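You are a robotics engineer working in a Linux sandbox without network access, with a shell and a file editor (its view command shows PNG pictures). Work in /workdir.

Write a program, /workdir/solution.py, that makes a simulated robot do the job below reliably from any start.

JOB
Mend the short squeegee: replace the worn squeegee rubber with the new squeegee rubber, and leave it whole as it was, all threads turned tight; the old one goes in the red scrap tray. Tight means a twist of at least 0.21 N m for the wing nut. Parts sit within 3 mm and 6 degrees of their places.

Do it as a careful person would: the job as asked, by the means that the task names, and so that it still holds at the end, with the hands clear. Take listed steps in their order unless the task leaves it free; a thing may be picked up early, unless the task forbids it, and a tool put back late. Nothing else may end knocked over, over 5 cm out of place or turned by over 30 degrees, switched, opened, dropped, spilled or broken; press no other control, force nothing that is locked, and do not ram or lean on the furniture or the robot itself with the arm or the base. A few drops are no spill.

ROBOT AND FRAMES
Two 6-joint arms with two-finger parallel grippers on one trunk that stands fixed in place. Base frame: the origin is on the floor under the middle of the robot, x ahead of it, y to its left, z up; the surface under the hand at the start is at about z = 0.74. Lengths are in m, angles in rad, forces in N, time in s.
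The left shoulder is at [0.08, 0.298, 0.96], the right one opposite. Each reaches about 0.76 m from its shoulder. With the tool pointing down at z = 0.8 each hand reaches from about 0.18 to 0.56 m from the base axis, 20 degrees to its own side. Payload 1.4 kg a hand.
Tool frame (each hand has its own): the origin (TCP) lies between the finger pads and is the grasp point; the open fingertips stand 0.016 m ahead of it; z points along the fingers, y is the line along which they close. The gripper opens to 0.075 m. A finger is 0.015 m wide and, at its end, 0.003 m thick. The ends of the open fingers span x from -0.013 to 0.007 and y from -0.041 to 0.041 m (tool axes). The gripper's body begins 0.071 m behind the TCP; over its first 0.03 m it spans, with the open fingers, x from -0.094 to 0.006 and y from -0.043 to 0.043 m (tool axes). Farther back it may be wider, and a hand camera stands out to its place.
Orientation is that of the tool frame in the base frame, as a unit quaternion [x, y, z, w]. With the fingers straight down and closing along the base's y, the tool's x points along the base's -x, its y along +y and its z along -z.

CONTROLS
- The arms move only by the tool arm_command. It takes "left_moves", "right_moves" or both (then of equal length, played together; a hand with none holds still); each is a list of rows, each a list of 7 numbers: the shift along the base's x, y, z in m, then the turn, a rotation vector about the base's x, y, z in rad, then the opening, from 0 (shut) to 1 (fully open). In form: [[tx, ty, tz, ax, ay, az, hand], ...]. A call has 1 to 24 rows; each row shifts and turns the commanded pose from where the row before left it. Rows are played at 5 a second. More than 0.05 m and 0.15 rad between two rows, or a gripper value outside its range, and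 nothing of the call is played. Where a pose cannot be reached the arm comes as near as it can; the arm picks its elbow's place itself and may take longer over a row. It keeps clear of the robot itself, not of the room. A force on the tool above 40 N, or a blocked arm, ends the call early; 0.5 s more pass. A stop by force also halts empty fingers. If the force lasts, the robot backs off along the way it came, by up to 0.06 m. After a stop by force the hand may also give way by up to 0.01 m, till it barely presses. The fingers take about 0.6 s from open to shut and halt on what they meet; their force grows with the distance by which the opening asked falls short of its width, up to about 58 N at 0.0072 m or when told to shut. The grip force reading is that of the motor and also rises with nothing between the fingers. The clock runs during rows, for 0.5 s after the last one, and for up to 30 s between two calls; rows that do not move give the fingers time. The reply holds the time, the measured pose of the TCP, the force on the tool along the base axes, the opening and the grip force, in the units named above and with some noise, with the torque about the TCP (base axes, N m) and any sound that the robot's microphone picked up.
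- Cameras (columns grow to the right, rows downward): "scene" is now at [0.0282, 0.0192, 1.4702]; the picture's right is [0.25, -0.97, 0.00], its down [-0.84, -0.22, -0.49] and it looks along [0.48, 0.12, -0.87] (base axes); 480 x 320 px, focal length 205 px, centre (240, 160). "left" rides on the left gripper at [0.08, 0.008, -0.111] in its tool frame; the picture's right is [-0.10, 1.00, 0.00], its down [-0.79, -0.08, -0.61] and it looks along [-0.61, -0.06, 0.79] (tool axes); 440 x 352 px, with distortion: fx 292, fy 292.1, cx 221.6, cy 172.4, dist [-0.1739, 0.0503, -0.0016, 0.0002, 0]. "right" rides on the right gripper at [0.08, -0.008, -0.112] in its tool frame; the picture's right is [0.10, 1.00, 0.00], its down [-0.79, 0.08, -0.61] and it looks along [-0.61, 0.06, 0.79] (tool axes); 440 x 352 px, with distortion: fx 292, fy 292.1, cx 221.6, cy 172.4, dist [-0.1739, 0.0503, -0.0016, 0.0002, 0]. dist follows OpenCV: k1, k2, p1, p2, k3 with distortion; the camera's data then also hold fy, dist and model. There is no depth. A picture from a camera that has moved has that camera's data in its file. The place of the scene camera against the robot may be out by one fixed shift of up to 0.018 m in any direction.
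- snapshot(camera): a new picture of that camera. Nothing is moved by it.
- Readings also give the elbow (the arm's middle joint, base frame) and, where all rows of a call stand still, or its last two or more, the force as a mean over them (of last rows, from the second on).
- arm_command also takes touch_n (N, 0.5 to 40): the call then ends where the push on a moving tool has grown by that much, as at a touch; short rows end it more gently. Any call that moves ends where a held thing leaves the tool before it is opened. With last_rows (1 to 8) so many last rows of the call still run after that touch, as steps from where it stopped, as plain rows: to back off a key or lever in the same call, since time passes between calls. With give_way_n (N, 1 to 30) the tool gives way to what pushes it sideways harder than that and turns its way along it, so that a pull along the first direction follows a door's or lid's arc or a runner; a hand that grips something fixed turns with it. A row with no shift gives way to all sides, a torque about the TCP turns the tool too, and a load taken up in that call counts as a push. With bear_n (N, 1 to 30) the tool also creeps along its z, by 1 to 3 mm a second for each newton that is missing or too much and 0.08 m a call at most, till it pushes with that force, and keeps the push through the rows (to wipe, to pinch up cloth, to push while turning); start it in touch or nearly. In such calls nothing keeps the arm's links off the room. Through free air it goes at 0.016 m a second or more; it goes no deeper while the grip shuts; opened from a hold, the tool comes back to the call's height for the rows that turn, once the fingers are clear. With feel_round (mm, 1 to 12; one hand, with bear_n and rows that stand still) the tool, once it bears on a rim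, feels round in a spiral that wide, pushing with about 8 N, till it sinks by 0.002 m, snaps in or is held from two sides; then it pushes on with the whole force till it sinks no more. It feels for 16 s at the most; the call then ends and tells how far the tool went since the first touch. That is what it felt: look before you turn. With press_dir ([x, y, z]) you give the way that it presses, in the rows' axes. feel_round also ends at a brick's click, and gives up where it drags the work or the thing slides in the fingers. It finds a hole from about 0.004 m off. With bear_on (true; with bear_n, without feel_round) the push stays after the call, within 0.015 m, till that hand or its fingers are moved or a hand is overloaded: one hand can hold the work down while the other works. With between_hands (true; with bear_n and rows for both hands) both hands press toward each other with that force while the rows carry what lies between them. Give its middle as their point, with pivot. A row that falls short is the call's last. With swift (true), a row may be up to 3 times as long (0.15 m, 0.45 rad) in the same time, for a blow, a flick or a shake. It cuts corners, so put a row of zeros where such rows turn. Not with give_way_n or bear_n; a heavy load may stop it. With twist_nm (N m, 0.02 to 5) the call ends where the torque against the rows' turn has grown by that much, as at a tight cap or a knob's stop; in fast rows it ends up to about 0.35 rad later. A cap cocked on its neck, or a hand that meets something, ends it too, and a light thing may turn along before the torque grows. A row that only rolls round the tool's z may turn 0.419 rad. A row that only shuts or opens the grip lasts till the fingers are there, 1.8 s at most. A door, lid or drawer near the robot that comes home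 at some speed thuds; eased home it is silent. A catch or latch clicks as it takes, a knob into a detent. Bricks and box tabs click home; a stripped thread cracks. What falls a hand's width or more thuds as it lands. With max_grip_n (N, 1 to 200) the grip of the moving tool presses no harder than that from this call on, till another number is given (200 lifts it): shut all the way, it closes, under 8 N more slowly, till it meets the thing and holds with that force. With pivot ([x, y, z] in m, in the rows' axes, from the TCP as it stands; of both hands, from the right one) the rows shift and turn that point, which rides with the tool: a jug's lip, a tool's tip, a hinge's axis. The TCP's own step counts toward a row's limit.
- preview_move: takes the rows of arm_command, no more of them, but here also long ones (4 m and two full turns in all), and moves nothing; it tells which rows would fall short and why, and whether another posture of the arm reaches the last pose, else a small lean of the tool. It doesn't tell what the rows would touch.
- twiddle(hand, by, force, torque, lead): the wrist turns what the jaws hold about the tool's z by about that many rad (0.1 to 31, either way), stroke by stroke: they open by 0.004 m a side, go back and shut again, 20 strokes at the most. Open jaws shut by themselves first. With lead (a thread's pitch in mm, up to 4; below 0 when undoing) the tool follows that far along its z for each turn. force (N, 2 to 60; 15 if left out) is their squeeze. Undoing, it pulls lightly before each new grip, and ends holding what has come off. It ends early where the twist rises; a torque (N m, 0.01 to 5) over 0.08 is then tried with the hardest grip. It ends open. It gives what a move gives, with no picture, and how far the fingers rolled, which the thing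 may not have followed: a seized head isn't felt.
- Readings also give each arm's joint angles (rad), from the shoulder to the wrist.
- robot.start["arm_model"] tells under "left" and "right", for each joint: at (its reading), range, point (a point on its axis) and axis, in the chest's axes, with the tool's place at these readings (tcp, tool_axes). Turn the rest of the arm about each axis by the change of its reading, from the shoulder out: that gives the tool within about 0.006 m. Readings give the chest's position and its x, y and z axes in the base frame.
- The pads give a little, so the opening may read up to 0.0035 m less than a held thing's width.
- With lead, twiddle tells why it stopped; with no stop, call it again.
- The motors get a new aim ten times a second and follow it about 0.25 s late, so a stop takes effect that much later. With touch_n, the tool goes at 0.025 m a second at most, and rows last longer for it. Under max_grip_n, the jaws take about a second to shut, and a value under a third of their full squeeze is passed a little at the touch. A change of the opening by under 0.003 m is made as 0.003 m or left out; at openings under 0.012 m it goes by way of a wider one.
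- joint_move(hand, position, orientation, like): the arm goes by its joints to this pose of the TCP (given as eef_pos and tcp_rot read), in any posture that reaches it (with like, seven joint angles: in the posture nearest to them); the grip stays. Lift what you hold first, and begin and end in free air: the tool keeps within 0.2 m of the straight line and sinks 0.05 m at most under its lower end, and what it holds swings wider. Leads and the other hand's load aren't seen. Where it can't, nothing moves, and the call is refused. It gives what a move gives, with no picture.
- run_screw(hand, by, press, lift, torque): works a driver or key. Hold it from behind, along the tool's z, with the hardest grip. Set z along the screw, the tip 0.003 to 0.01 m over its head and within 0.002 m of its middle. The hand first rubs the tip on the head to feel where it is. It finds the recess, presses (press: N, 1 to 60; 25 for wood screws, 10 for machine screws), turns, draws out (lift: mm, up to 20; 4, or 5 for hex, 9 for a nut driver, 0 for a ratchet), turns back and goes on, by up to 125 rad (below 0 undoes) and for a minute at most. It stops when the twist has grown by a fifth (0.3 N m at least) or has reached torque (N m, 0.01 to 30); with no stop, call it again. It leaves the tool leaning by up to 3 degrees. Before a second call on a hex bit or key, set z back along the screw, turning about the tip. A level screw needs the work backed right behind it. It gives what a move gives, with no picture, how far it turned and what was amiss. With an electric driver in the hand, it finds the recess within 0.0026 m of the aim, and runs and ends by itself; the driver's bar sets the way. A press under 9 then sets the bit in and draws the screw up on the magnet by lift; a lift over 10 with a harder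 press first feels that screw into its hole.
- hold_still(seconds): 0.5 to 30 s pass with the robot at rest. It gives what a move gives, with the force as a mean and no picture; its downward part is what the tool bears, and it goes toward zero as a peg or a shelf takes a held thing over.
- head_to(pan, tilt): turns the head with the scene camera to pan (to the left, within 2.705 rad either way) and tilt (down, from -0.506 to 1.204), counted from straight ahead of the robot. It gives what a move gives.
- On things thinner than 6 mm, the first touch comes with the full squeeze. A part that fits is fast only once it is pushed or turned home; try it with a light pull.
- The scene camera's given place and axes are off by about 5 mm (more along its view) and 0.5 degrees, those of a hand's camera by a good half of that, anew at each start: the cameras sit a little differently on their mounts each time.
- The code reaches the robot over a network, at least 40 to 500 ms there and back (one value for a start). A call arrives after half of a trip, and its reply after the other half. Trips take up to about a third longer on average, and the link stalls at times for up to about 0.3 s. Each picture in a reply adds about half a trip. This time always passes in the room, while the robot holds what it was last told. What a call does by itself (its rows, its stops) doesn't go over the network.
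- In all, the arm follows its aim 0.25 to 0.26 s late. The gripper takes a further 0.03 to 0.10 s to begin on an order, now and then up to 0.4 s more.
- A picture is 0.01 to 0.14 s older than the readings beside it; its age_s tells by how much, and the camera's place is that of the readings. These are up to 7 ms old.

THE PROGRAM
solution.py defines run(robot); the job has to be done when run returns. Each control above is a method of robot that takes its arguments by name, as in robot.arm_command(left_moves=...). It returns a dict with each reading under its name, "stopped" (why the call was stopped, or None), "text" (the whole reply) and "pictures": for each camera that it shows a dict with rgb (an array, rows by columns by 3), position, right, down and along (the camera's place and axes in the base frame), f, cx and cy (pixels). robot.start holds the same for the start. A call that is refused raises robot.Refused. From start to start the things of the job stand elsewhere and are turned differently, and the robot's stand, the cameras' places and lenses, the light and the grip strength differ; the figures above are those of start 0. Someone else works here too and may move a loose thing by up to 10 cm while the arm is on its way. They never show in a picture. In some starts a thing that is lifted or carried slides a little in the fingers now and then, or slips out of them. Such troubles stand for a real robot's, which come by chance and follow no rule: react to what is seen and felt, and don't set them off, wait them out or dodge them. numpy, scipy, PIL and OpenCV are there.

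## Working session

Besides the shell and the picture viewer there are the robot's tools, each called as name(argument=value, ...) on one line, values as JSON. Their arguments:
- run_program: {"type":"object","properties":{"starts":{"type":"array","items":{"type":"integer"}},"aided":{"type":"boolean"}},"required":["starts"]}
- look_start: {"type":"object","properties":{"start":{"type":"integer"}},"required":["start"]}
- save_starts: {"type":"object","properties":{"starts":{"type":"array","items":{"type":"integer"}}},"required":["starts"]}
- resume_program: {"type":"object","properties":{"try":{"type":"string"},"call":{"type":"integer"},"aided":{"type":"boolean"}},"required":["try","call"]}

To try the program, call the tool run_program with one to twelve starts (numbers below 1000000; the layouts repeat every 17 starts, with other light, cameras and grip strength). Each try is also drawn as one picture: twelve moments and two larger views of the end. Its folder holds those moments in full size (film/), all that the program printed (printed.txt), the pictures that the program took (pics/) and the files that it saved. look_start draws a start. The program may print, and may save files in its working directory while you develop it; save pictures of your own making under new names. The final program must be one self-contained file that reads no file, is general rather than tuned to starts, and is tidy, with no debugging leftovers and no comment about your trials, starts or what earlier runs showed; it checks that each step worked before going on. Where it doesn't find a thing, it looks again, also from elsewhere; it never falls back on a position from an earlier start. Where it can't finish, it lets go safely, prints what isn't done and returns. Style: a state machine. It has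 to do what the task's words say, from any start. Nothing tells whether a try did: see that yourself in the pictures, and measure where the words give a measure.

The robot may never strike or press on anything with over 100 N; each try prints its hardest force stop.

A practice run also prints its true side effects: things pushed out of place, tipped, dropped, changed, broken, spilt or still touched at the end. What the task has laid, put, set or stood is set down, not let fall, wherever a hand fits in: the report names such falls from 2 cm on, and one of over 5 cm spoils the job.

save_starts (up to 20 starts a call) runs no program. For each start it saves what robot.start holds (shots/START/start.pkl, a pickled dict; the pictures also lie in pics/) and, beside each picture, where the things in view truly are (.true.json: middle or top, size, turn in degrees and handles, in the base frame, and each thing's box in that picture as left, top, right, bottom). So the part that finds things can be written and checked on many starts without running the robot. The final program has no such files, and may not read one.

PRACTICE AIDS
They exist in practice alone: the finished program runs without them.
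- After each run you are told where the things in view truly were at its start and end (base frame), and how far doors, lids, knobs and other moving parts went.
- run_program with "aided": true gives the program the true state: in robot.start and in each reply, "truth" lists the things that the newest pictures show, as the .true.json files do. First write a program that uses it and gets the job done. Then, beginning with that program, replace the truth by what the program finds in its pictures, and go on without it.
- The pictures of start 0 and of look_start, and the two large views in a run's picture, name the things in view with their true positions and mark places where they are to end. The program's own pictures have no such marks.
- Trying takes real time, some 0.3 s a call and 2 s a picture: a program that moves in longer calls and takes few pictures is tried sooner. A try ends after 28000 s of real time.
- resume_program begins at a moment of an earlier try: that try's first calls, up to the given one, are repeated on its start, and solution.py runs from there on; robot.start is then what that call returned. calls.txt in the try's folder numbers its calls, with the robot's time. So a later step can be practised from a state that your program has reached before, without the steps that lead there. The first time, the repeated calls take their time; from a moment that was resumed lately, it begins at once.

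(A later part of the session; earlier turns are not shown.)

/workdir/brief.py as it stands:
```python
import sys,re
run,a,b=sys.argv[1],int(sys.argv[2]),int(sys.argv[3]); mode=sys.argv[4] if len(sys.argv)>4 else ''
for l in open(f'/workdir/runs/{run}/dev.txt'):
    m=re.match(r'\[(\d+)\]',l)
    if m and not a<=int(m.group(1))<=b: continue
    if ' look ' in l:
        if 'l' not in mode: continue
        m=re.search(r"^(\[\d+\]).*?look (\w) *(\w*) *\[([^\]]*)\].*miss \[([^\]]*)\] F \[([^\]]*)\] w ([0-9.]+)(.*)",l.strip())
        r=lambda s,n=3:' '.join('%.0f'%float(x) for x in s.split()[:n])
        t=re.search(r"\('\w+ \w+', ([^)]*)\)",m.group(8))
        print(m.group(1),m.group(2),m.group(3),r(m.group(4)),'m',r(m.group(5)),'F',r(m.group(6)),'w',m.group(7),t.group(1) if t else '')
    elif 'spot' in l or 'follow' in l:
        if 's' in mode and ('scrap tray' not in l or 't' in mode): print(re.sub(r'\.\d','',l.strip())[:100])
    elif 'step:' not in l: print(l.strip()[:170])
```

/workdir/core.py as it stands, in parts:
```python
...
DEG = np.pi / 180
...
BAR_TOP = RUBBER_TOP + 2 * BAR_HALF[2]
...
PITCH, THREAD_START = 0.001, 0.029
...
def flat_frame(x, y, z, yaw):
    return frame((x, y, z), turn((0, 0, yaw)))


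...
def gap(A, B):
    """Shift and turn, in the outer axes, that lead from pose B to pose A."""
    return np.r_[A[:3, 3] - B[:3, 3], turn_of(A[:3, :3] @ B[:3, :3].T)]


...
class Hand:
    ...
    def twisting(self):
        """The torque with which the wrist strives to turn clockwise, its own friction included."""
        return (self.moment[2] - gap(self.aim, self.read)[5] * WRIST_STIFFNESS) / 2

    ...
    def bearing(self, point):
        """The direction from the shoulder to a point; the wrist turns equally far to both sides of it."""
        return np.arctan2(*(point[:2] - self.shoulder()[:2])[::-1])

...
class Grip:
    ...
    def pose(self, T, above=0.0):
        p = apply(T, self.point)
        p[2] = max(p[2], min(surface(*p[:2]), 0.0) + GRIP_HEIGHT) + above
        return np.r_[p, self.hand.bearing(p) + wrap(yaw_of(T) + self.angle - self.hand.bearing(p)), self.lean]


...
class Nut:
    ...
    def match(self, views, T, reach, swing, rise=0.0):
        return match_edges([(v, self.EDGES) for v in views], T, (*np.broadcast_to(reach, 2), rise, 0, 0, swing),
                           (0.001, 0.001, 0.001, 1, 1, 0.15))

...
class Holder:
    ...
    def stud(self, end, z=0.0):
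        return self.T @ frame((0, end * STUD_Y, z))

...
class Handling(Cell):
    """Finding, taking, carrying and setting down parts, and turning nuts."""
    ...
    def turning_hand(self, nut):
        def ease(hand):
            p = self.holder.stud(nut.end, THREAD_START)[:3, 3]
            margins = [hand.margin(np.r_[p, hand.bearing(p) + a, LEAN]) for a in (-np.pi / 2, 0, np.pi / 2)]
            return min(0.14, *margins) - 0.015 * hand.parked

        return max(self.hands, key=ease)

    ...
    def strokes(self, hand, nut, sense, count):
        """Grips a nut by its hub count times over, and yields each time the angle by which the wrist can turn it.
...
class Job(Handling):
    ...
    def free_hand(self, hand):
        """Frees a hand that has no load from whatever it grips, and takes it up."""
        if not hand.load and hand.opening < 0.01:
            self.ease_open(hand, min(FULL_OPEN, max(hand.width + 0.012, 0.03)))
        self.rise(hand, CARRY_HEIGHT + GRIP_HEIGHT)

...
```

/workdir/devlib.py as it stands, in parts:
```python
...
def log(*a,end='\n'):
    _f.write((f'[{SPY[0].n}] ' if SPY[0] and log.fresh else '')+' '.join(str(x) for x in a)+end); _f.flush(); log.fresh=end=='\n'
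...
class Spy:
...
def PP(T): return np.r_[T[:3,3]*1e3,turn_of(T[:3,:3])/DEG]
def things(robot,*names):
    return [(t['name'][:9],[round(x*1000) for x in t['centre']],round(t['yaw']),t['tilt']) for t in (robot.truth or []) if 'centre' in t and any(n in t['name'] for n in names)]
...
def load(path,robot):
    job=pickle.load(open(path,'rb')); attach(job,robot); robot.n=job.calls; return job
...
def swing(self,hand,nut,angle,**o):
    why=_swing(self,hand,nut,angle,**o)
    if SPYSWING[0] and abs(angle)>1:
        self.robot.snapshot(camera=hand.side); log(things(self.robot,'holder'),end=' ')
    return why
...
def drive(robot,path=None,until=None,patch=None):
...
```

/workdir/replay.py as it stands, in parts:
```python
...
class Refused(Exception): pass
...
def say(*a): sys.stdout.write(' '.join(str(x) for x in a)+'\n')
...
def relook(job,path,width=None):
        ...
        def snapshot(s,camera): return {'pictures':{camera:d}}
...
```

```bash
cd /workdir; ls runs/066_start73 runs/066_start73/film; head -3 runs/066_start73/calls.txt; ls runs/066_start73/pics | wc -l; ls runs/066_start73/pics | tail -40 | grep png | tr '\n' ' '
```

```text
runs/066_start73:
calls.txt
film
film.png
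pics
printed.txt
solution.py

runs/066_start73/film:
00_0s.png
01_43s.png
02_103s.png
03_146s.png
04_234s.png
05_368s.png
06_571s.png
07_745s.png
08_918s.png
09_1075s.png
10_1323s.png
11_1595s.png
1 0.1 s snapshot
2 2.3 s arm_command
3 2.5 s snapshot
284
791_right.png 793_right.png 795_right.png 800_right.png 807_right.png 811_right.png 814_right.png 887_right.png 892_right.png 895_right.png 950_right.png 954_right.png 958_right.png 962_right.png 965_right.png 982_right.png 986_right.png 991_right.png 995_right.png 998_right.png 
```

View /workdir/runs/066_start73/film.png

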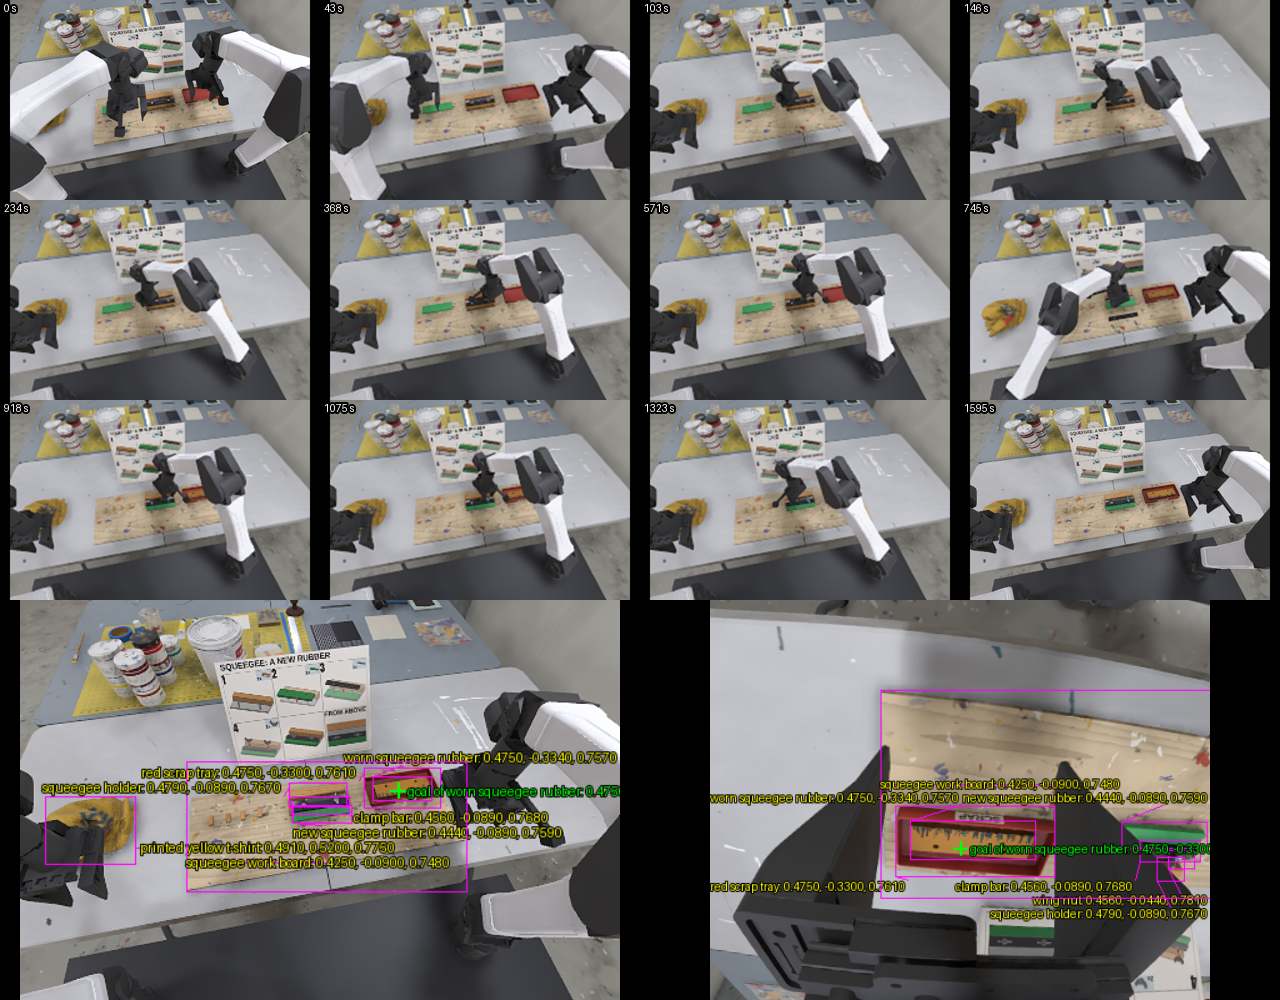

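```bash
cd /workdir; cat >> devlib.py <<'EOF'
_swing2=Handling.swing
def swing2(self,hand,nut,angle,**o):
    why=_swing2(self,hand,nut,angle,**o)
    if angle<0: log('   swing %.0f'%(angle/DEG),why or '','tw %.2f'%hand.twisting(),'M %.2f'%hand.moment[2],'lag',(gap(hand.aim,hand.read)*U).round(1).tolist(),'F',hand.force.round().tolist(),'w',hand.width,'yaw %.0f'%((hand.pose[3]-hand.bearing(hand.pose))/DEG))
    return why
Handling.swing=swing2
EOF
cat > solution.py <<'EOF'
import sys; sys.path.insert(0,'/workdir')
from devlib import *
def run(robot):
    drive(robot)
EOF
```

```text
(no output)
```

run_program(starts=[73,72,76,196])

```text
start 73: the program ran to its end; ended at 1554 s after 921 calls; force stops 0; side effects: none; picture: runs/067_start73/film.png
truly, at the start (base frame, m): new squeegee rubber middle [0.469, 0.145, 0.761], turned -90.0 degrees; clamp bar middle [0.455, -0.09, 0.768], turned -90.0 degrees; wing nut middle [0.455, -0.045, 0.781], turned -90.0 degrees; wing nut middle [0.455, -0.135, 0.781], turned -90.0 degrees; worn squeegee rubber middle [0.443, -0.09, 0.759], turned -90.0 degrees; red scrap tray top [0.475, -0.33, 0.753], turned -90.0 degrees; red scrap tray middle [0.475, -0.33, 0.761], turned -90.0 degrees; squeegee work board middle [0.425, -0.09, 0.748], turned -90.0 degrees; squeegee holder middle [0.479, -0.09, 0.767], turned -90.0 degrees
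truly, at the end (base frame, m): new squeegee rubber middle [0.444, -0.089, 0.759], turned -90.0 degrees; clamp bar middle [0.455, -0.09, 0.768], turned -90.0 degrees; wing nut middle [0.456, -0.045, 0.781], turned 6.0 degrees; wing nut middle [0.455, -0.135, 0.781], turned 2.0 degrees; worn squeegee rubber middle [0.475, -0.334, 0.757], turned -90.0 degrees; red scrap tray top [0.475, -0.33, 0.753], turned -90.0 degrees; red scrap tray middle [0.475, -0.33, 0.761], turned -90.0 degrees; printed yellow t-shirt middle [0.491, 0.52, 0.775], its own corners (two of the hem, then the upper outer ends) [[0.572, 0.515, 0.742], [0.496, 0.497, 0.741], [0.475, 0.618, 0.741], [0.552, 0.447, 0.743]], the middle of its top edge [0.399, 0.573, 0.742], 17% lying open; squeegee work board middle [0.425, -0.09, 0.748], turned -90.0 degrees; squeegee holder middle [0.48, -0.09, 0.767], turned -90.0 degrees
done {}

start 72: the program ran to its end; ended at 1368 s after 869 calls; force stops 0; side effects: none; picture: runs/067_start72/film.png
truly, at the start (base frame, m): new squeegee rubber middle [0.369, 0.295, 0.761], turned -90.0 degrees; clamp bar middle [0.355, 0.06, 0.768], turned -90.0 degrees; wing nut middle [0.355, 0.105, 0.781], turned -90.0 degrees; wing nut middle [0.355, 0.015, 0.781], turned -90.0 degrees; worn squeegee rubber middle [0.343, 0.06, 0.759], turned -90.0 degrees; red scrap tray top [0.375, -0.18, 0.753], turned -90.0 degrees; red scrap tray middle [0.375, -0.18, 0.761], turned -90.0 degrees; squeegee work board middle [0.325, 0.06, 0.748], turned -90.0 degrees; squeegee holder middle [0.379, 0.06, 0.767], turned -90.0 degrees; squeegee leaflet middle [0.652, 0.143, 0.873], turned -83.0 degrees
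truly, at the end (base frame, m): new squeegee rubber middle [0.343, 0.061, 0.759], turned -90.0 degrees; clamp bar middle [0.355, 0.06, 0.768], turned -90.0 degrees; wing nut middle [0.356, 0.105, 0.781], turned 135.0 degrees; wing nut middle [0.355, 0.015, 0.781], turned -64.0 degrees; worn squeegee rubber middle [0.375, -0.182, 0.757], turned -90.0 degrees; red scrap tray top [0.375, -0.18, 0.753], turned -90.0 degrees; red scrap tray middle [0.375, -0.18, 0.761], turned -90.0 degrees; squeegee work board middle [0.325, 0.06, 0.748], turned -90.0 degrees; squeegee holder middle [0.38, 0.06, 0.767], turned -90.0 degrees; printed yellow t-shirt middle [0.391, 0.67, 0.775], its own corners (two of the hem, then the upper outer ends) [[0.472, 0.665, 0.742], [0.396, 0.647, 0.741], [0.375, 0.768, 0.741], [0.452, 0.597, 0.743]], the middle of its top edge [0.299, 0.723, 0.742], 17% lying open
done {}

start 76: the program ran to its end; ended at 1507 s after 948 calls; force stops 0; side effects: none; picture: runs/067_start76/film.png
truly, at the start (base frame, m): new squeegee rubber middle [0.369, 0.295, 0.761], turned -90.0 degrees; clamp bar middle [0.355, 0.06, 0.768], turned -90.0 degrees; wing nut middle [0.355, 0.105, 0.781], turned -90.0 degrees; wing nut middle [0.355, 0.015, 0.781], turned -90.0 degrees; worn squeegee rubber middle [0.343, 0.06, 0.759], turned -90.0 degrees; red scrap tray top [0.375, -0.18, 0.753], turned -90.0 degrees; squeegee work board middle [0.325, 0.06, 0.748], turned -90.0 degrees; squeegee holder middle [0.379, 0.06, 0.767], turned -90.0 degrees; red scrap tray middle [0.375, -0.18, 0.761], turned -90.0 degrees; squeegee leaflet middle [0.649, 0.105, 0.873], turned -97.0 degrees
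truly, at the end (base frame, m): new squeegee rubber middle [0.343, 0.061, 0.759], turned -91.0 degrees; clamp bar middle [0.355, 0.061, 0.768], turned -91.0 degrees; wing nut middle [0.356, 0.105, 0.781], turned 127.0 degrees; wing nut middle [0.355, 0.015, 0.781], turned 112.0 degrees; worn squeegee rubber middle [0.376, -0.182, 0.757], turned -90.0 degrees; red scrap tray top [0.375, -0.18, 0.753], turned -90.0 degrees; red scrap tray middle [0.375, -0.18, 0.761], turned -90.0 degrees; squeegee work board middle [0.325, 0.06, 0.748], turned -90.0 degrees; squeegee holder middle [0.379, 0.06, 0.767], turned -90.0 degrees; printed yellow t-shirt middle [0.391, 0.67, 0.775], its own corners (two of the hem, then the upper outer ends) [[0.472, 0.665, 0.742], [0.396, 0.647, 0.741], [0.375, 0.768, 0.741], [0.452, 0.597, 0.743]], the middle of its top edge [0.299, 0.723, 0.742], 17% lying open
done {('remove_nut', 1): 3}

start 196: the program ran to its end; ended at 1421 s after 956 calls; force stops 0; side effects: none; picture: runs/067_start196/film.png
truly, at the start (base frame, m): new squeegee rubber middle [0.519, 0.295, 0.761], turned -90.0 degrees; clamp bar middle [0.505, 0.06, 0.768], turned -90.0 degrees; wing nut middle [0.505, 0.105, 0.781], turned -90.0 degrees; wing nut middle [0.505, 0.015, 0.781], turned -90.0 degrees; worn squeegee rubber middle [0.493, 0.06, 0.759], turned -90.0 degrees; red scrap tray top [0.525, -0.18, 0.753], turned -90.0 degrees; squeegee work board middle [0.475, 0.06, 0.748], turned -90.0 degrees; red scrap tray middle [0.525, -0.18, 0.761], turned -90.0 degrees; squeegee holder middle [0.529, 0.06, 0.767], turned -90.0 degrees; squeegee leaflet middle [0.742, 0.109, 0.873], turned -94.0 degrees
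truly, at the end (base frame, m): new squeegee rubber middle [0.493, 0.061, 0.759], turned -90.0 degrees; clamp bar middle [0.505, 0.061, 0.768], turned -90.0 degrees; wing nut middle [0.505, 0.105, 0.781], turned 128.0 degrees; wing nut middle [0.505, 0.015, 0.781], turned -177.0 degrees; worn squeegee rubber middle [0.527, -0.176, 0.757], turned -90.0 degrees; red scrap tray top [0.525, -0.18, 0.753], turned -90.0 degrees; red scrap tray middle [0.525, -0.18, 0.761], turned -90.0 degrees; squeegee work board middle [0.475, 0.06, 0.748], turned -90.0 degrees
done {}
```

```bash
cd /workdir; for s in 73 72 76 196; do echo == $s; grep "holds a twist" runs/067_start$s/dev.txt | tr '\n' ' ' | sed 's/the wing nut holds a twist of//g'; echo; done; n=$(grep "holds a twist" runs/067_start73/dev.txt | sed -n 2p | cut -d']' -f1 | tr -d '['); python brief.py 067_start73 $((n-22)) 2000 | cut -c1-175 | head -50
```

```text
== 73
[671]  0.44 N m [847]  0.44 N m [875]  0.42 N m [904]  0.47 N m 
== 72
[629]  0.45 N m [794]  0.44 N m [822]  0.47 N m [851]  0.50 N m 
== 76
[702]  0.44 N m [874]  0.42 N m [902]  0.44 N m [930]  0.43 N m 
== 196
[691]  0.44 N m [877]  0.43 N m [906]  0.48 N m [938]  0.48 N m 
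[825]    swing -17  tw 0.22 M 0.10 lag [-1.5, 2.5, -5.8, -0.5, -0.5, -2.0] F [-5.0, -4.0, 6.0] w 0.0117 yaw -91
[831]    swing -32  tw 0.19 M 0.09 lag [-0.9, 2.7, -6.6, 0.7, 0.2, -1.7] F [-4.0, -2.0, 11.0] w 0.0112 yaw 58
[832]    swing -34  tw 0.21 M 0.12 lag [-1.1, 2.8, -6.6, 0.7, 0.0, -1.8] F [-4.0, -2.0, 10.0] w 0.0112 yaw 24
[833]    swing -32  tw 0.22 M 0.10 lag [-1.1, 2.5, -7.0, 0.4, -0.3, -2.1] F [-4.0, -3.0, 10.0] w 0.0112 yaw -8
[834]    swing -31  tw 0.21 M 0.06 lag [-0.8, 2.6, -6.7, 0.2, -0.5, -2.1] F [-3.0, -3.0, 11.0] w 0.0112 yaw -40
[835]    swing -33  tw 0.22 M 0.08 lag [-0.3, 2.6, -6.7, -0.1, -0.5, -2.1] F [1.0, 1.0, 11.0] w 0.0112 yaw -73
[836]    swing -18  tw 0.20 M 0.06 lag [-0.4, 2.7, -6.7, -0.0, -0.8, -2.0] F [-5.0, -4.0, 8.0] w 0.0112 yaw -91
[843]    swing -34  tw 0.18 M 0.05 lag [-1.5, 2.8, -6.7, 0.6, 0.6, -1.9] F [-2.0, 0.0, 8.0] w 0.0112 yaw 56
[844]    swing -34  tw 0.20 M 0.06 lag [-1.7, 2.4, -6.5, 0.7, 0.2, -2.0] F [-3.0, -2.0, 8.0] w 0.0112 yaw 22
[845]    swing -33  tw 0.23 M 0.10 lag [-1.5, 1.9, -6.6, 0.5, -0.2, -2.1] F [-5.0, -4.0, 8.0] w 0.0112 yaw -12
[846]    swing -31  tw 0.54 M 0.37 lag [-1.5, 2.6, -6.2, 0.3, -0.5, -4.2] F [-3.0, -3.0, 10.0] w 0.0112 yaw -43
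[847]    swing -6  tw 0.61 M 0.46 lag [-1.7, 2.8, -6.2, 0.2, -0.5, -4.5] F [-4.0, -4.0, 10.0] w 0.0112 yaw -49
[847] the wing nut holds a twist of 0.44 N m
[856]    gauge (np.float64(0.18), [0.2, 45.8, 23.0, 0.0, 0.0, 10.2])
[856] === STATE try_nuts 1 clock 1458.5 pics 120 real 1937
[864]    gauge (np.float64(0.18), [0.1, -44.7, 23.1, 0.0, 0.0, 4.4])
[871]    swing -5  tw 0.32 M 0.22 lag [-1.2, 2.4, -7.0, 0.5, -0.5, -2.5] F [-4.0, -3.0, 10.0] w 0.0117 yaw -25
[872]    swing -5  tw 0.27 M 0.14 lag [-1.5, 2.3, -6.6, 0.2, -0.6, -2.4] F [-0.0, -0.0, 12.0] w 0.0117 yaw -30
[873]    swing -5  tw 0.19 M 0.04 lag [-1.6, 1.8, -6.4, 0.2, -0.6, -2.1] F [-2.0, -2.0, 11.0] w 0.0114 yaw -35
[874]    swing -5  tw 0.26 M 0.12 lag [-1.9, 1.8, -6.3, 0.4, -0.6, -2.3] F [-2.0, -1.0, 12.0] w 0.0112 yaw -40
[875]    swing -5  tw 0.60 M 0.45 lag [-2.3, 2.3, -6.5, 0.3, -0.4, -4.5] F [4.0, 2.0, 12.0] w 0.0112 yaw -45
[875] the wing nut holds a twist of 0.42 N m
[884]    gauge (np.float64(0.18), [-0.0, -44.8, 22.8, 0.0, 0.0, -0.0])
[892]    gauge (np.float64(0.18), [0.3, 45.6, 23.2, 0.0, 0.0, 10.9])
[900]    swing -5  tw 0.35 M 0.21 lag [-1.8, 2.2, -6.8, 0.7, -0.3, -2.9] F [-5.0, -4.0, 9.0] w 0.0117 yaw -29
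[901]    swing -5  tw 0.27 M 0.13 lag [-1.9, 2.2, -6.6, 0.2, -0.4, -2.5] F [3.0, 2.0, 10.0] w 0.0117 yaw -34
[902]    swing -5  tw 0.21 M 0.05 lag [-1.8, 1.9, -6.4, 0.3, -0.2, -2.1] F [2.0, 1.0, 9.0] w 0.0114 yaw -39
[903]    swing -5  tw 0.46 M 0.32 lag [-2.0, 2.1, -6.4, 0.3, -0.4, -3.6] F [-3.0, -2.0, 9.0] w 0.0114 yaw -44
[904]    swing -5  tw 0.65 M 0.53 lag [-2.3, 2.1, -6.4, 0.4, -0.1, -4.6] F [0.0, 1.0, 9.0] w 0.0114 yaw -49
[904] the wing nut holds a twist of 0.47 N m
[913]    gauge (np.float64(0.16), [0.2, 45.4, 23.1, 0.0, 0.0, 6.2])
[913] === STATE inspect 1 clock 1542.4 pics 130 real 2029
[921] done: the new rubber is clamped, both wing nuts are tight, and the worn rubber is in the scrap tray
[921] === END done clock 1553.4 pics 133 real 2039 {}
```

```bash
cd /workdir; grep -n "STATE\|failed" runs/067_start76/dev.txt | head -9 | cut -c1-100; n=$(grep "STATE remove_nut" runs/067_start76/dev.txt | head -1 | cut -d']' -f1 | tr -d '['); python brief.py 067_start76 $((n-3)) $((n+50)) ls | head -44
```

```text
1:[0] === STATE survey_bench 1 clock 0 pics 0 real 0
5:[36] === STATE unscrew_nut 1 clock 47.3 pics 17 real 74
14:[154] === STATE remove_nut 1 clock 278.8 pics 22 real 369
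38:[180] failed: the wing nut could not be taken
39:[180] === STATE remove_nut 1 clock 308.3 pics 33 real 401
69:[210] failed: the wing nut could not be taken
70:[211] === STATE remove_nut 1 clock 339.6 pics 47 real 438
93:[245] === STATE unscrew_nut -1 clock 380.2 pics 58 real 487
102:[362] === STATE remove_nut -1 clock 602.3 pics 63 real 811
[154] r  -5 48 51 m 5 -3 0 F -1 -1 -0 w 0.0425 
[154]    gauge (np.float64(0.11), [0.3, 45.4, 29.1, 0.0, 0.0, 123.9])
[154] === STATE remove_nut 1 clock 278.8 pics 22 real 369
[158] l  -1 42 70 m 1 4 -1 F -4 2 0 w 0.0296 
[158]    spot (1, True, [0, 45, 29, 0, 0, 123])
[160] l  -1 46 55 m 1 -0 -1 F -1 -0 2 w 0.0296 
[160]    spot (1, False, [0, 45, 29, 0, 0, 123])
[163] l  -4 47 97 m 4 -2 3 F 4 -2 -1 w 0.0751 
[163]    spot (1, True, [0, 45, 29, 0, 0, 125])
[165] l  -0 44 70 m 1 1 -1 F -5 4 0 w 0.0303 
[165]    spot (1, True, [0, 45, 29, 0, 0, 123])
[167] l  -1 45 55 m 1 0 -1 F -1 1 2 w 0.0303 
[167]    spot (1, False, [0, 45, 29, 0, 0, 123])
[170] l  -3 47 99 m 4 -2 1 F 5 -3 0 w 0.0751 
[170]    spot (1, True, [0, 45, 29, 0, 0, 125])
[172] l  -0 44 70 m 0 2 -1 F -4 4 2 w 0.0303 
[172]    spot (1, False, [0, 45, 29, 0, 0, 125])
[174] l  -5 45 98 m 5 1 2 F 4 -2 -0 w 0.0747 
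[174]    spot (1, True, [0, 45, 29, 0, 0, 125])
[176] l  -0 44 70 m 1 2 -1 F -5 3 -0 w 0.03 
[176]    spot (1, False, [0, 45, 29, 0, 0, 125])
[178] l  -5 46 98 m 5 -0 2 F 5 -3 -0 w 0.0747 
[178]    spot (1, True, [0, 45, 29, 0, 0, 125])
[180] l  -0 44 70 m 1 2 -1 F -5 3 0 w 0.0303 
[180]    spot (1, False, [0, 45, 29, 0, 0, 125])
[180] failed: the wing nut could not be taken
[180] === STATE remove_nut 1 clock 308.3 pics 33 real 401
[182] l  -4 45 98 m 4 0 2 F 4 -2 -0 w 0.0751 
[182]    spot (1, True, [0, 45, 29, 0, 0, 126])
[184] l  0 43 70 m 0 2 -1 F -1 1 1 w 0.03 
[184]    spot (1, True, [0, 45, 29, 0, 0, 122])
[186] l  -1 47 54 m 1 -2 -0 F 0 0 2 w 0.03 
[186]    spot (1, False, [0, 45, 29, 0, 0, 122])
[189] l  -4 46 98 m 4 -1 2 F 4 -4 -2 w 0.0747 
[189]    spot (1, True, [0, 45, 29, 0, 0, 126])
[191] l  1 43 70 m -0 2 -1 F -4 4 1 w 0.03 
[191]    spot (1, True, [0, 45, 29, 0, 0, 122])
[193] l  -1 47 55 m 1 -1 -1 F -1 1 2 w 0.03 
[193]    spot (1, False, [0, 45, 29, 0, 0, 122])
[196] l  -4 47 98 m 4 -2 2 F 5 -3 -0 w 0.0744 
[196]    spot (1, True, [0, 45, 29, 0, 0, 125])
[198] l  -0 44 70 m 1 2 -1 F -5 3 1 w 0.03 
[198]    spot (1, False, [0, 45, 29, 0, 0, 125])
[200] l  -5 46 98 m 6 -1 2 F 5 -3 -1 w 0.0747 
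```

```bash
cd /workdir; for s in 73 72 76 196; do grep -h "gauge\|STATE tighten\|STATE try" runs/067_start$s/dev.txt | tail -n +5 | sed -E 's/.*gauge.*\[([-0-9.]+), ([-0-9.]+), ([0-9.]+),.*/\3/; s/.*STATE.*/|/' | tr '\n' ' '; echo; done; python - <<'EOF'
for run in ('066_start73','066_start72'):
    L=[l.split() for l in open(f'/workdir/runs/{run}/calls.txt')]
    out=[];last=None
    for i,l in enumerate(L[540:],540):
        if l[3]!='arm_command': out.append(f"{l[0]}{l[3][0]}")
    print(run,' '.join(out))
EOF
ls runs/066_start73/pics | grep png | tail -32 | tr '\n' ' '
```

```text
| 29.1 24.5 22.8 | 29.1 24.5 23.0 | 23.1 22.8 23.2 23.1 
| 29.1 23.9 22.7 | 29.3 23.6 22.7 | 22.8 22.8 22.8 22.7 
| 29.1 24.0 22.6 | 28.7 24.2 22.6 | 22.6 22.8 22.9 22.9 
| 29.1 24.4 23.8 | 30.1 23.2 22.7 | 23.1 22.9 22.7 22.7 
066_start73 541s 550s 552s 554s 556s 561s 568s 572s 575s 646s 650s 653s 696s 700s 703s 705s 708s 712s 714s 716s 718s 730s 732s 734s 736s 741s 748s 752s 755s 826s 830s 833s 887s 891s 895s 899s 902s 919s 923s 927s 931s 934s 946s 950s 953s 955s 957s
066_start72 590s 594s 597s 645s 649s 652s 654s 657s 659s 661s 663s 675s 677s 679s 681s 686s 693s 697s 700s 773s 777s 780s 812s 816s 820s 824s 827s 858s 862s 866s 870s 873s 886s 890s 893s 896s 898s
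707_right.png 710_right.png 754_right.png 758_right.png 761_right.png 763_right.png 766_right.png 770_right.png 772_right.png 774_right.png 776_right.png 789_right.png 791_right.png 793_right.png 795_right.png 800_right.png 807_right.png 811_right.png 814_right.png 887_right.png 892_right.png 895_right.png 950_right.png 954_right.png 958_right.png 962_right.png 965_right.png 982_right.png 986_right.png 991_right.png 995_right.png 998_right.png 
```

```bash
cd /workdir; ls runs/067_start73/*.pkl runs/067_start72/*.pkl | xargs -n1 basename | tr '\n' ' '; ls runs/066_start72/pics | grep png | tail -19 | tr '\n' ' '; cat > t_g.py <<'EOF'
from replay import *
import os
def gauge(job,run,ns,end):
    nut=[n for n in job.nuts if n.end==end][0]
    vs=[relook(job,glob.glob(f'runs/{run}/pics/{n}_*.png')[0],0.043) for n in ns]
    T=flat_frame(*job.holder.stud(end)[:2,3],(BAR_TOP+THREAD_START)/2,0)
    T,fit=nut.match(vs,T,0.003,np.pi/2,0.004); say(run,ns,PP(T).round(1),'%.2f'%fit,[v.sure for v in vs]); return vs
def last(run): return pickle.load(open(max(glob.glob(f'runs/{run}/s_*.pkl'),key=os.path.getmtime),'rb'))
if __name__=='__main__':
    job=last('067_start73')
    for ns,e in (((807,811),1),((887,892),1),((950,954),1),((991,995),1)): gauge(job,'066_start73',ns,e)
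EOF
python t_g.py
```

```text
s_156.pkl s_182.pkl s_292.pkl s_315.pkl s_341.pkl s_36.pkl s_374.pkl s_422.pkl s_467.pkl s_506.pkl s_638.pkl s_677.pkl s_803.pkl s_860.pkl s_868.pkl views.pkl s_162.pkl s_185.pkl s_313.pkl s_336.pkl s_36.pkl s_362.pkl s_395.pkl s_458.pkl s_508.pkl s_546.pkl s_680.pkl s_719.pkl s_856.pkl s_913.pkl s_920.pkl views.pkl 757_left.png 833_left.png 837_left.png 840_left.png 873_left.png 877_left.png 881_left.png 885_left.png 888_left.png 920_left.png 924_left.png 928_left.png 932_left.png 935_left.png 948_left.png 952_left.png 955_left.png 958_right.png 960_right.png 066_start73 (807, 811) [-0.  45.7 29.   0.   0.  34.1] 0.49 [True, True]
066_start73 (887, 892) [ -0.5  45.9  24.6   0.    0.  -38.3] 0.43 [True, True]
066_start73 (950, 954) [ -0.   45.6  23.2   0.    0.  -44.2] 0.45 [True, True]
066_start73 (991, 995) [  0.4  45.5  22.8   0.    0.  -45.3] 0.43 [True, True]
```

```bash
cd /workdir; cat > solution.py <<'EOF'
import sys; sys.path.insert(0,'/workdir')
from devlib import *
def run(robot):
    robot=Spy(robot)
    try:
        job=load('/workdir/runs/067_start73/s_913.pkl',robot)
        nut=job.nuts[0]; hand=job.turning_hand(nut); drag=job.gauge(hand,nut)
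        stop=False
        for left in job.strokes(hand,nut,-1,3):
            while left>1e-6 and not stop:
                step=min(left,8*DEG); left-=step
                why=job.swing(hand,nut,-step,rest=2)
                r=robot.snapshot(camera=hand.side)
                log('      net %.2f'%(hand.twisting()-drag),things(robot,'nut','holder'),hand.reply['text'][-120:].replace('\n',' ') if 'crack' in hand.reply['text'] or 'sound' in hand.reply['text'] else '')
                stop=bool(why) or hand.twisting()>2.5
            if stop: break
        job.free_hand(hand); job.gauge(hand,nut)
    except Exception: log(traceback.format_exc()); print('EXC')
EOF
```

```text
(no output)
```

resume_program(try="067_start73", call=913, aided=true)

```text
start 73: the program ran to its end; ended at 1635 s after 85 calls; force stops 0; side effects: none; picture: runs/068_start73/film.png
truly, at the start (base frame, m): new squeegee rubber middle [0.469, 0.145, 0.761], turned -90.0 degrees; clamp bar middle [0.455, -0.09, 0.768], turned -90.0 degrees; wing nut middle [0.455, -0.045, 0.781], turned -90.0 degrees; wing nut middle [0.455, -0.135, 0.781], turned -90.0 degrees; worn squeegee rubber middle [0.443, -0.09, 0.759], turned -90.0 degrees; red scrap tray top [0.475, -0.33, 0.753], turned -90.0 degrees; red scrap tray middle [0.475, -0.33, 0.761], turned -90.0 degrees; squeegee work board middle [0.425, -0.09, 0.748], turned -90.0 degrees; squeegee holder middle [0.479, -0.09, 0.767], turned -90.0 degrees
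truly, at the end (base frame, m): new squeegee rubber middle [0.443, -0.089, 0.759], turned -90.0 degrees; clamp bar middle [0.454, -0.089, 0.768], turned -90.0 degrees; wing nut middle [0.455, -0.044, 0.781], turned -86.0 degrees; wing nut middle [0.455, -0.134, 0.781], turned 2.0 degrees; worn squeegee rubber middle [0.474, -0.334, 0.757], turned -90.0 degrees; red scrap tray top [0.475, -0.329, 0.753], turned -90.0 degrees; squeegee holder middle [0.479, -0.089, 0.767], turned -90.0 degrees; squeegee work board middle [0.425, -0.089, 0.748], turned -90.0 degrees; squeegee leaflet middle [0.74, -0.081, 0.873], turned -90.0 degrees; red scrap tray middle [0.475, -0.329, 0.761], turned -90.0 degrees; printed yellow t-shirt middle [0.491, 0.52, 0.775], its own corners (two of the hem, then the upper outer ends) [[0.572, 0.515, 0.742], [0.496, 0.497, 0.741], [0.475, 0.618, 0.741], [0.552, 0.447, 0.743]], the middle of its top edge [0.399, 0.573, 0.742], 17% lying open
```

```bash
cd /workdir; python - <<'EOF'
import re
out=''
for l in open('/workdir/runs/068_start73/dev.txt'):
    if 'swing' in l:
        m=re.search(r"M ([-0-9.]+) lag \[.*, ([-0-9.]+)\] F (\[.*\]) w ([0-9.]+) yaw (\S+)",l); out='M %s lag %s w %s yaw %s'%(m[1],m[2],m[4],m[5])
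    elif 'net' in l:
        n=re.findall(r"\('wing nut', \[(\d+), (-4\d), (\d+)\], (-?\d+), (\d+)",l); h=re.search(r"'squeegee ', (\[[^\]]*\], -?\d+, \d+)",l)
        print(out,re.search(r"net \S+",l)[0],n and n[0][2:],h and h[1],l.strip()[-100:] if 'crack' in l or 'sound' in l else '')
    elif 'look' not in l: print(l.strip()[:150])
EOF
```

```text
[922]    gauge (np.float64(0.17), [0.2, 45.4, 22.9, 0.0, 0.0, 7.3])
M 0.15 lag -2.2 w 0.0117 yaw -35 net 0.10 ('781', '6', '0') [480, -90, 767], -90, 0 
M 0.09 lag -2.1 w 0.0114 yaw -43 net 0.05 ('781', '6', '0') [480, -90, 767], -90, 0 
M 0.56 lag -4.5 w 0.0114 yaw -51 net 0.49 ('781', '5', '0') [479, -90, 767], -90, 0 
M 0.63 lag -5.5 w 0.0114 yaw -59 net 0.61 ('781', '-2', '0') [479, -90, 767], -90, 0 
M 0.71 lag -5.9 w 0.0117 yaw -67 net 0.68 ('781', '-9', '0') [479, -90, 767], -90, 0 
M 0.50 lag -4.8 w 0.0117 yaw -75 net 0.48 ('781', '-18', '0') [479, -90, 767], -90, 0 
M 0.88 lag -6.6 w 0.0122 yaw -83 net 0.83 ('781', '-20', '0') [479, -90, 767], -90, 0 
M 0.95 lag -6.9 w 0.0125 yaw -90 net 0.89 ('781', '-26', '0') [479, -90, 767], -90, 0 
M 1.05 lag -7.1 w 0.0122 yaw 82 net 0.96 ('781', '-33', '0') [479, -90, 767], -90, 0 
M 1.20 lag -7.6 w 0.0125 yaw 74 net 1.07 ('781', '-40', '0') [479, -90, 767], -90, 0 
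M 1.26 lag -8.4 w 0.0125 yaw 66 net 1.18 ('781', '-46', '0') [479, -90, 767], -90, 0 
M 1.32 lag -8.9 w 0.0127 yaw 58 net 1.25 ('781', '-53', '0') [479, -90, 767], -90, 0 
M 1.42 lag -9.4 w 0.013 yaw 50 net 1.34 ('781', '-60', '0') [479, -90, 767], -90, 0 
M 1.52 lag -10.0 w 0.0133 yaw 42 net 1.43 ('781', '-67', '0') [479, -90, 767], -90, 0 
M 1.61 lag -10.8 w 0.0135 yaw 34 net 1.55 ('781', '-73', '0') [479, -90, 767], -90, 0 
M 1.69 lag -11.4 w 0.014 yaw 26 net 1.64 ('781', '-80', '0') [479, -90, 767], -90, 0 
M 1.06 lag -7.7 w 0.0164 yaw 18 net 1.01 ('781', '-82', '0') [479, -90, 767], -90, 0 
M 1.04 lag -7.4 w 0.0177 yaw 10 net 0.97 ('781', '-84', '0') [479, -90, 767], -90, 0 
M 0.82 lag -6.3 w 0.019 yaw 2 net 0.78 ('781', '-85', '0') [479, -90, 767], -90, 0 
M 0.69 lag -5.5 w 0.02 yaw -6 net 0.64 ('781', '-86', '0') [479, -90, 767], -90, 0 
M 0.59 lag -5.1 w 0.0205 yaw -14 net 0.56 ('781', '-86', '0') [479, -90, 767], -90, 0 
M 0.49 lag -4.4 w 0.0208 yaw -22 net 0.45 ('781', '-87', '0') [479, -90, 767], -90, 0 
M 0.31 lag -2.8 w 0.0203 yaw -30 net 0.23 ('781', '-87', '0') [479, -90, 767], -90, 0 
[983] STOP stopped in row 3 (right hand): the held thing left the tool; the commanded pose is now the measured one clock: 1615.6 left_eef_pos: [0.2385
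M -0.03 lag 0.0 w 0.0 yaw -36 net -0.18 ('781', '-86', '0') [479, -89, 767], -90, 0 
[998]    gauge (np.float64(0.11), [-0.5, 45.2, 23.1, 0.0, 0.0, -85.1])
```

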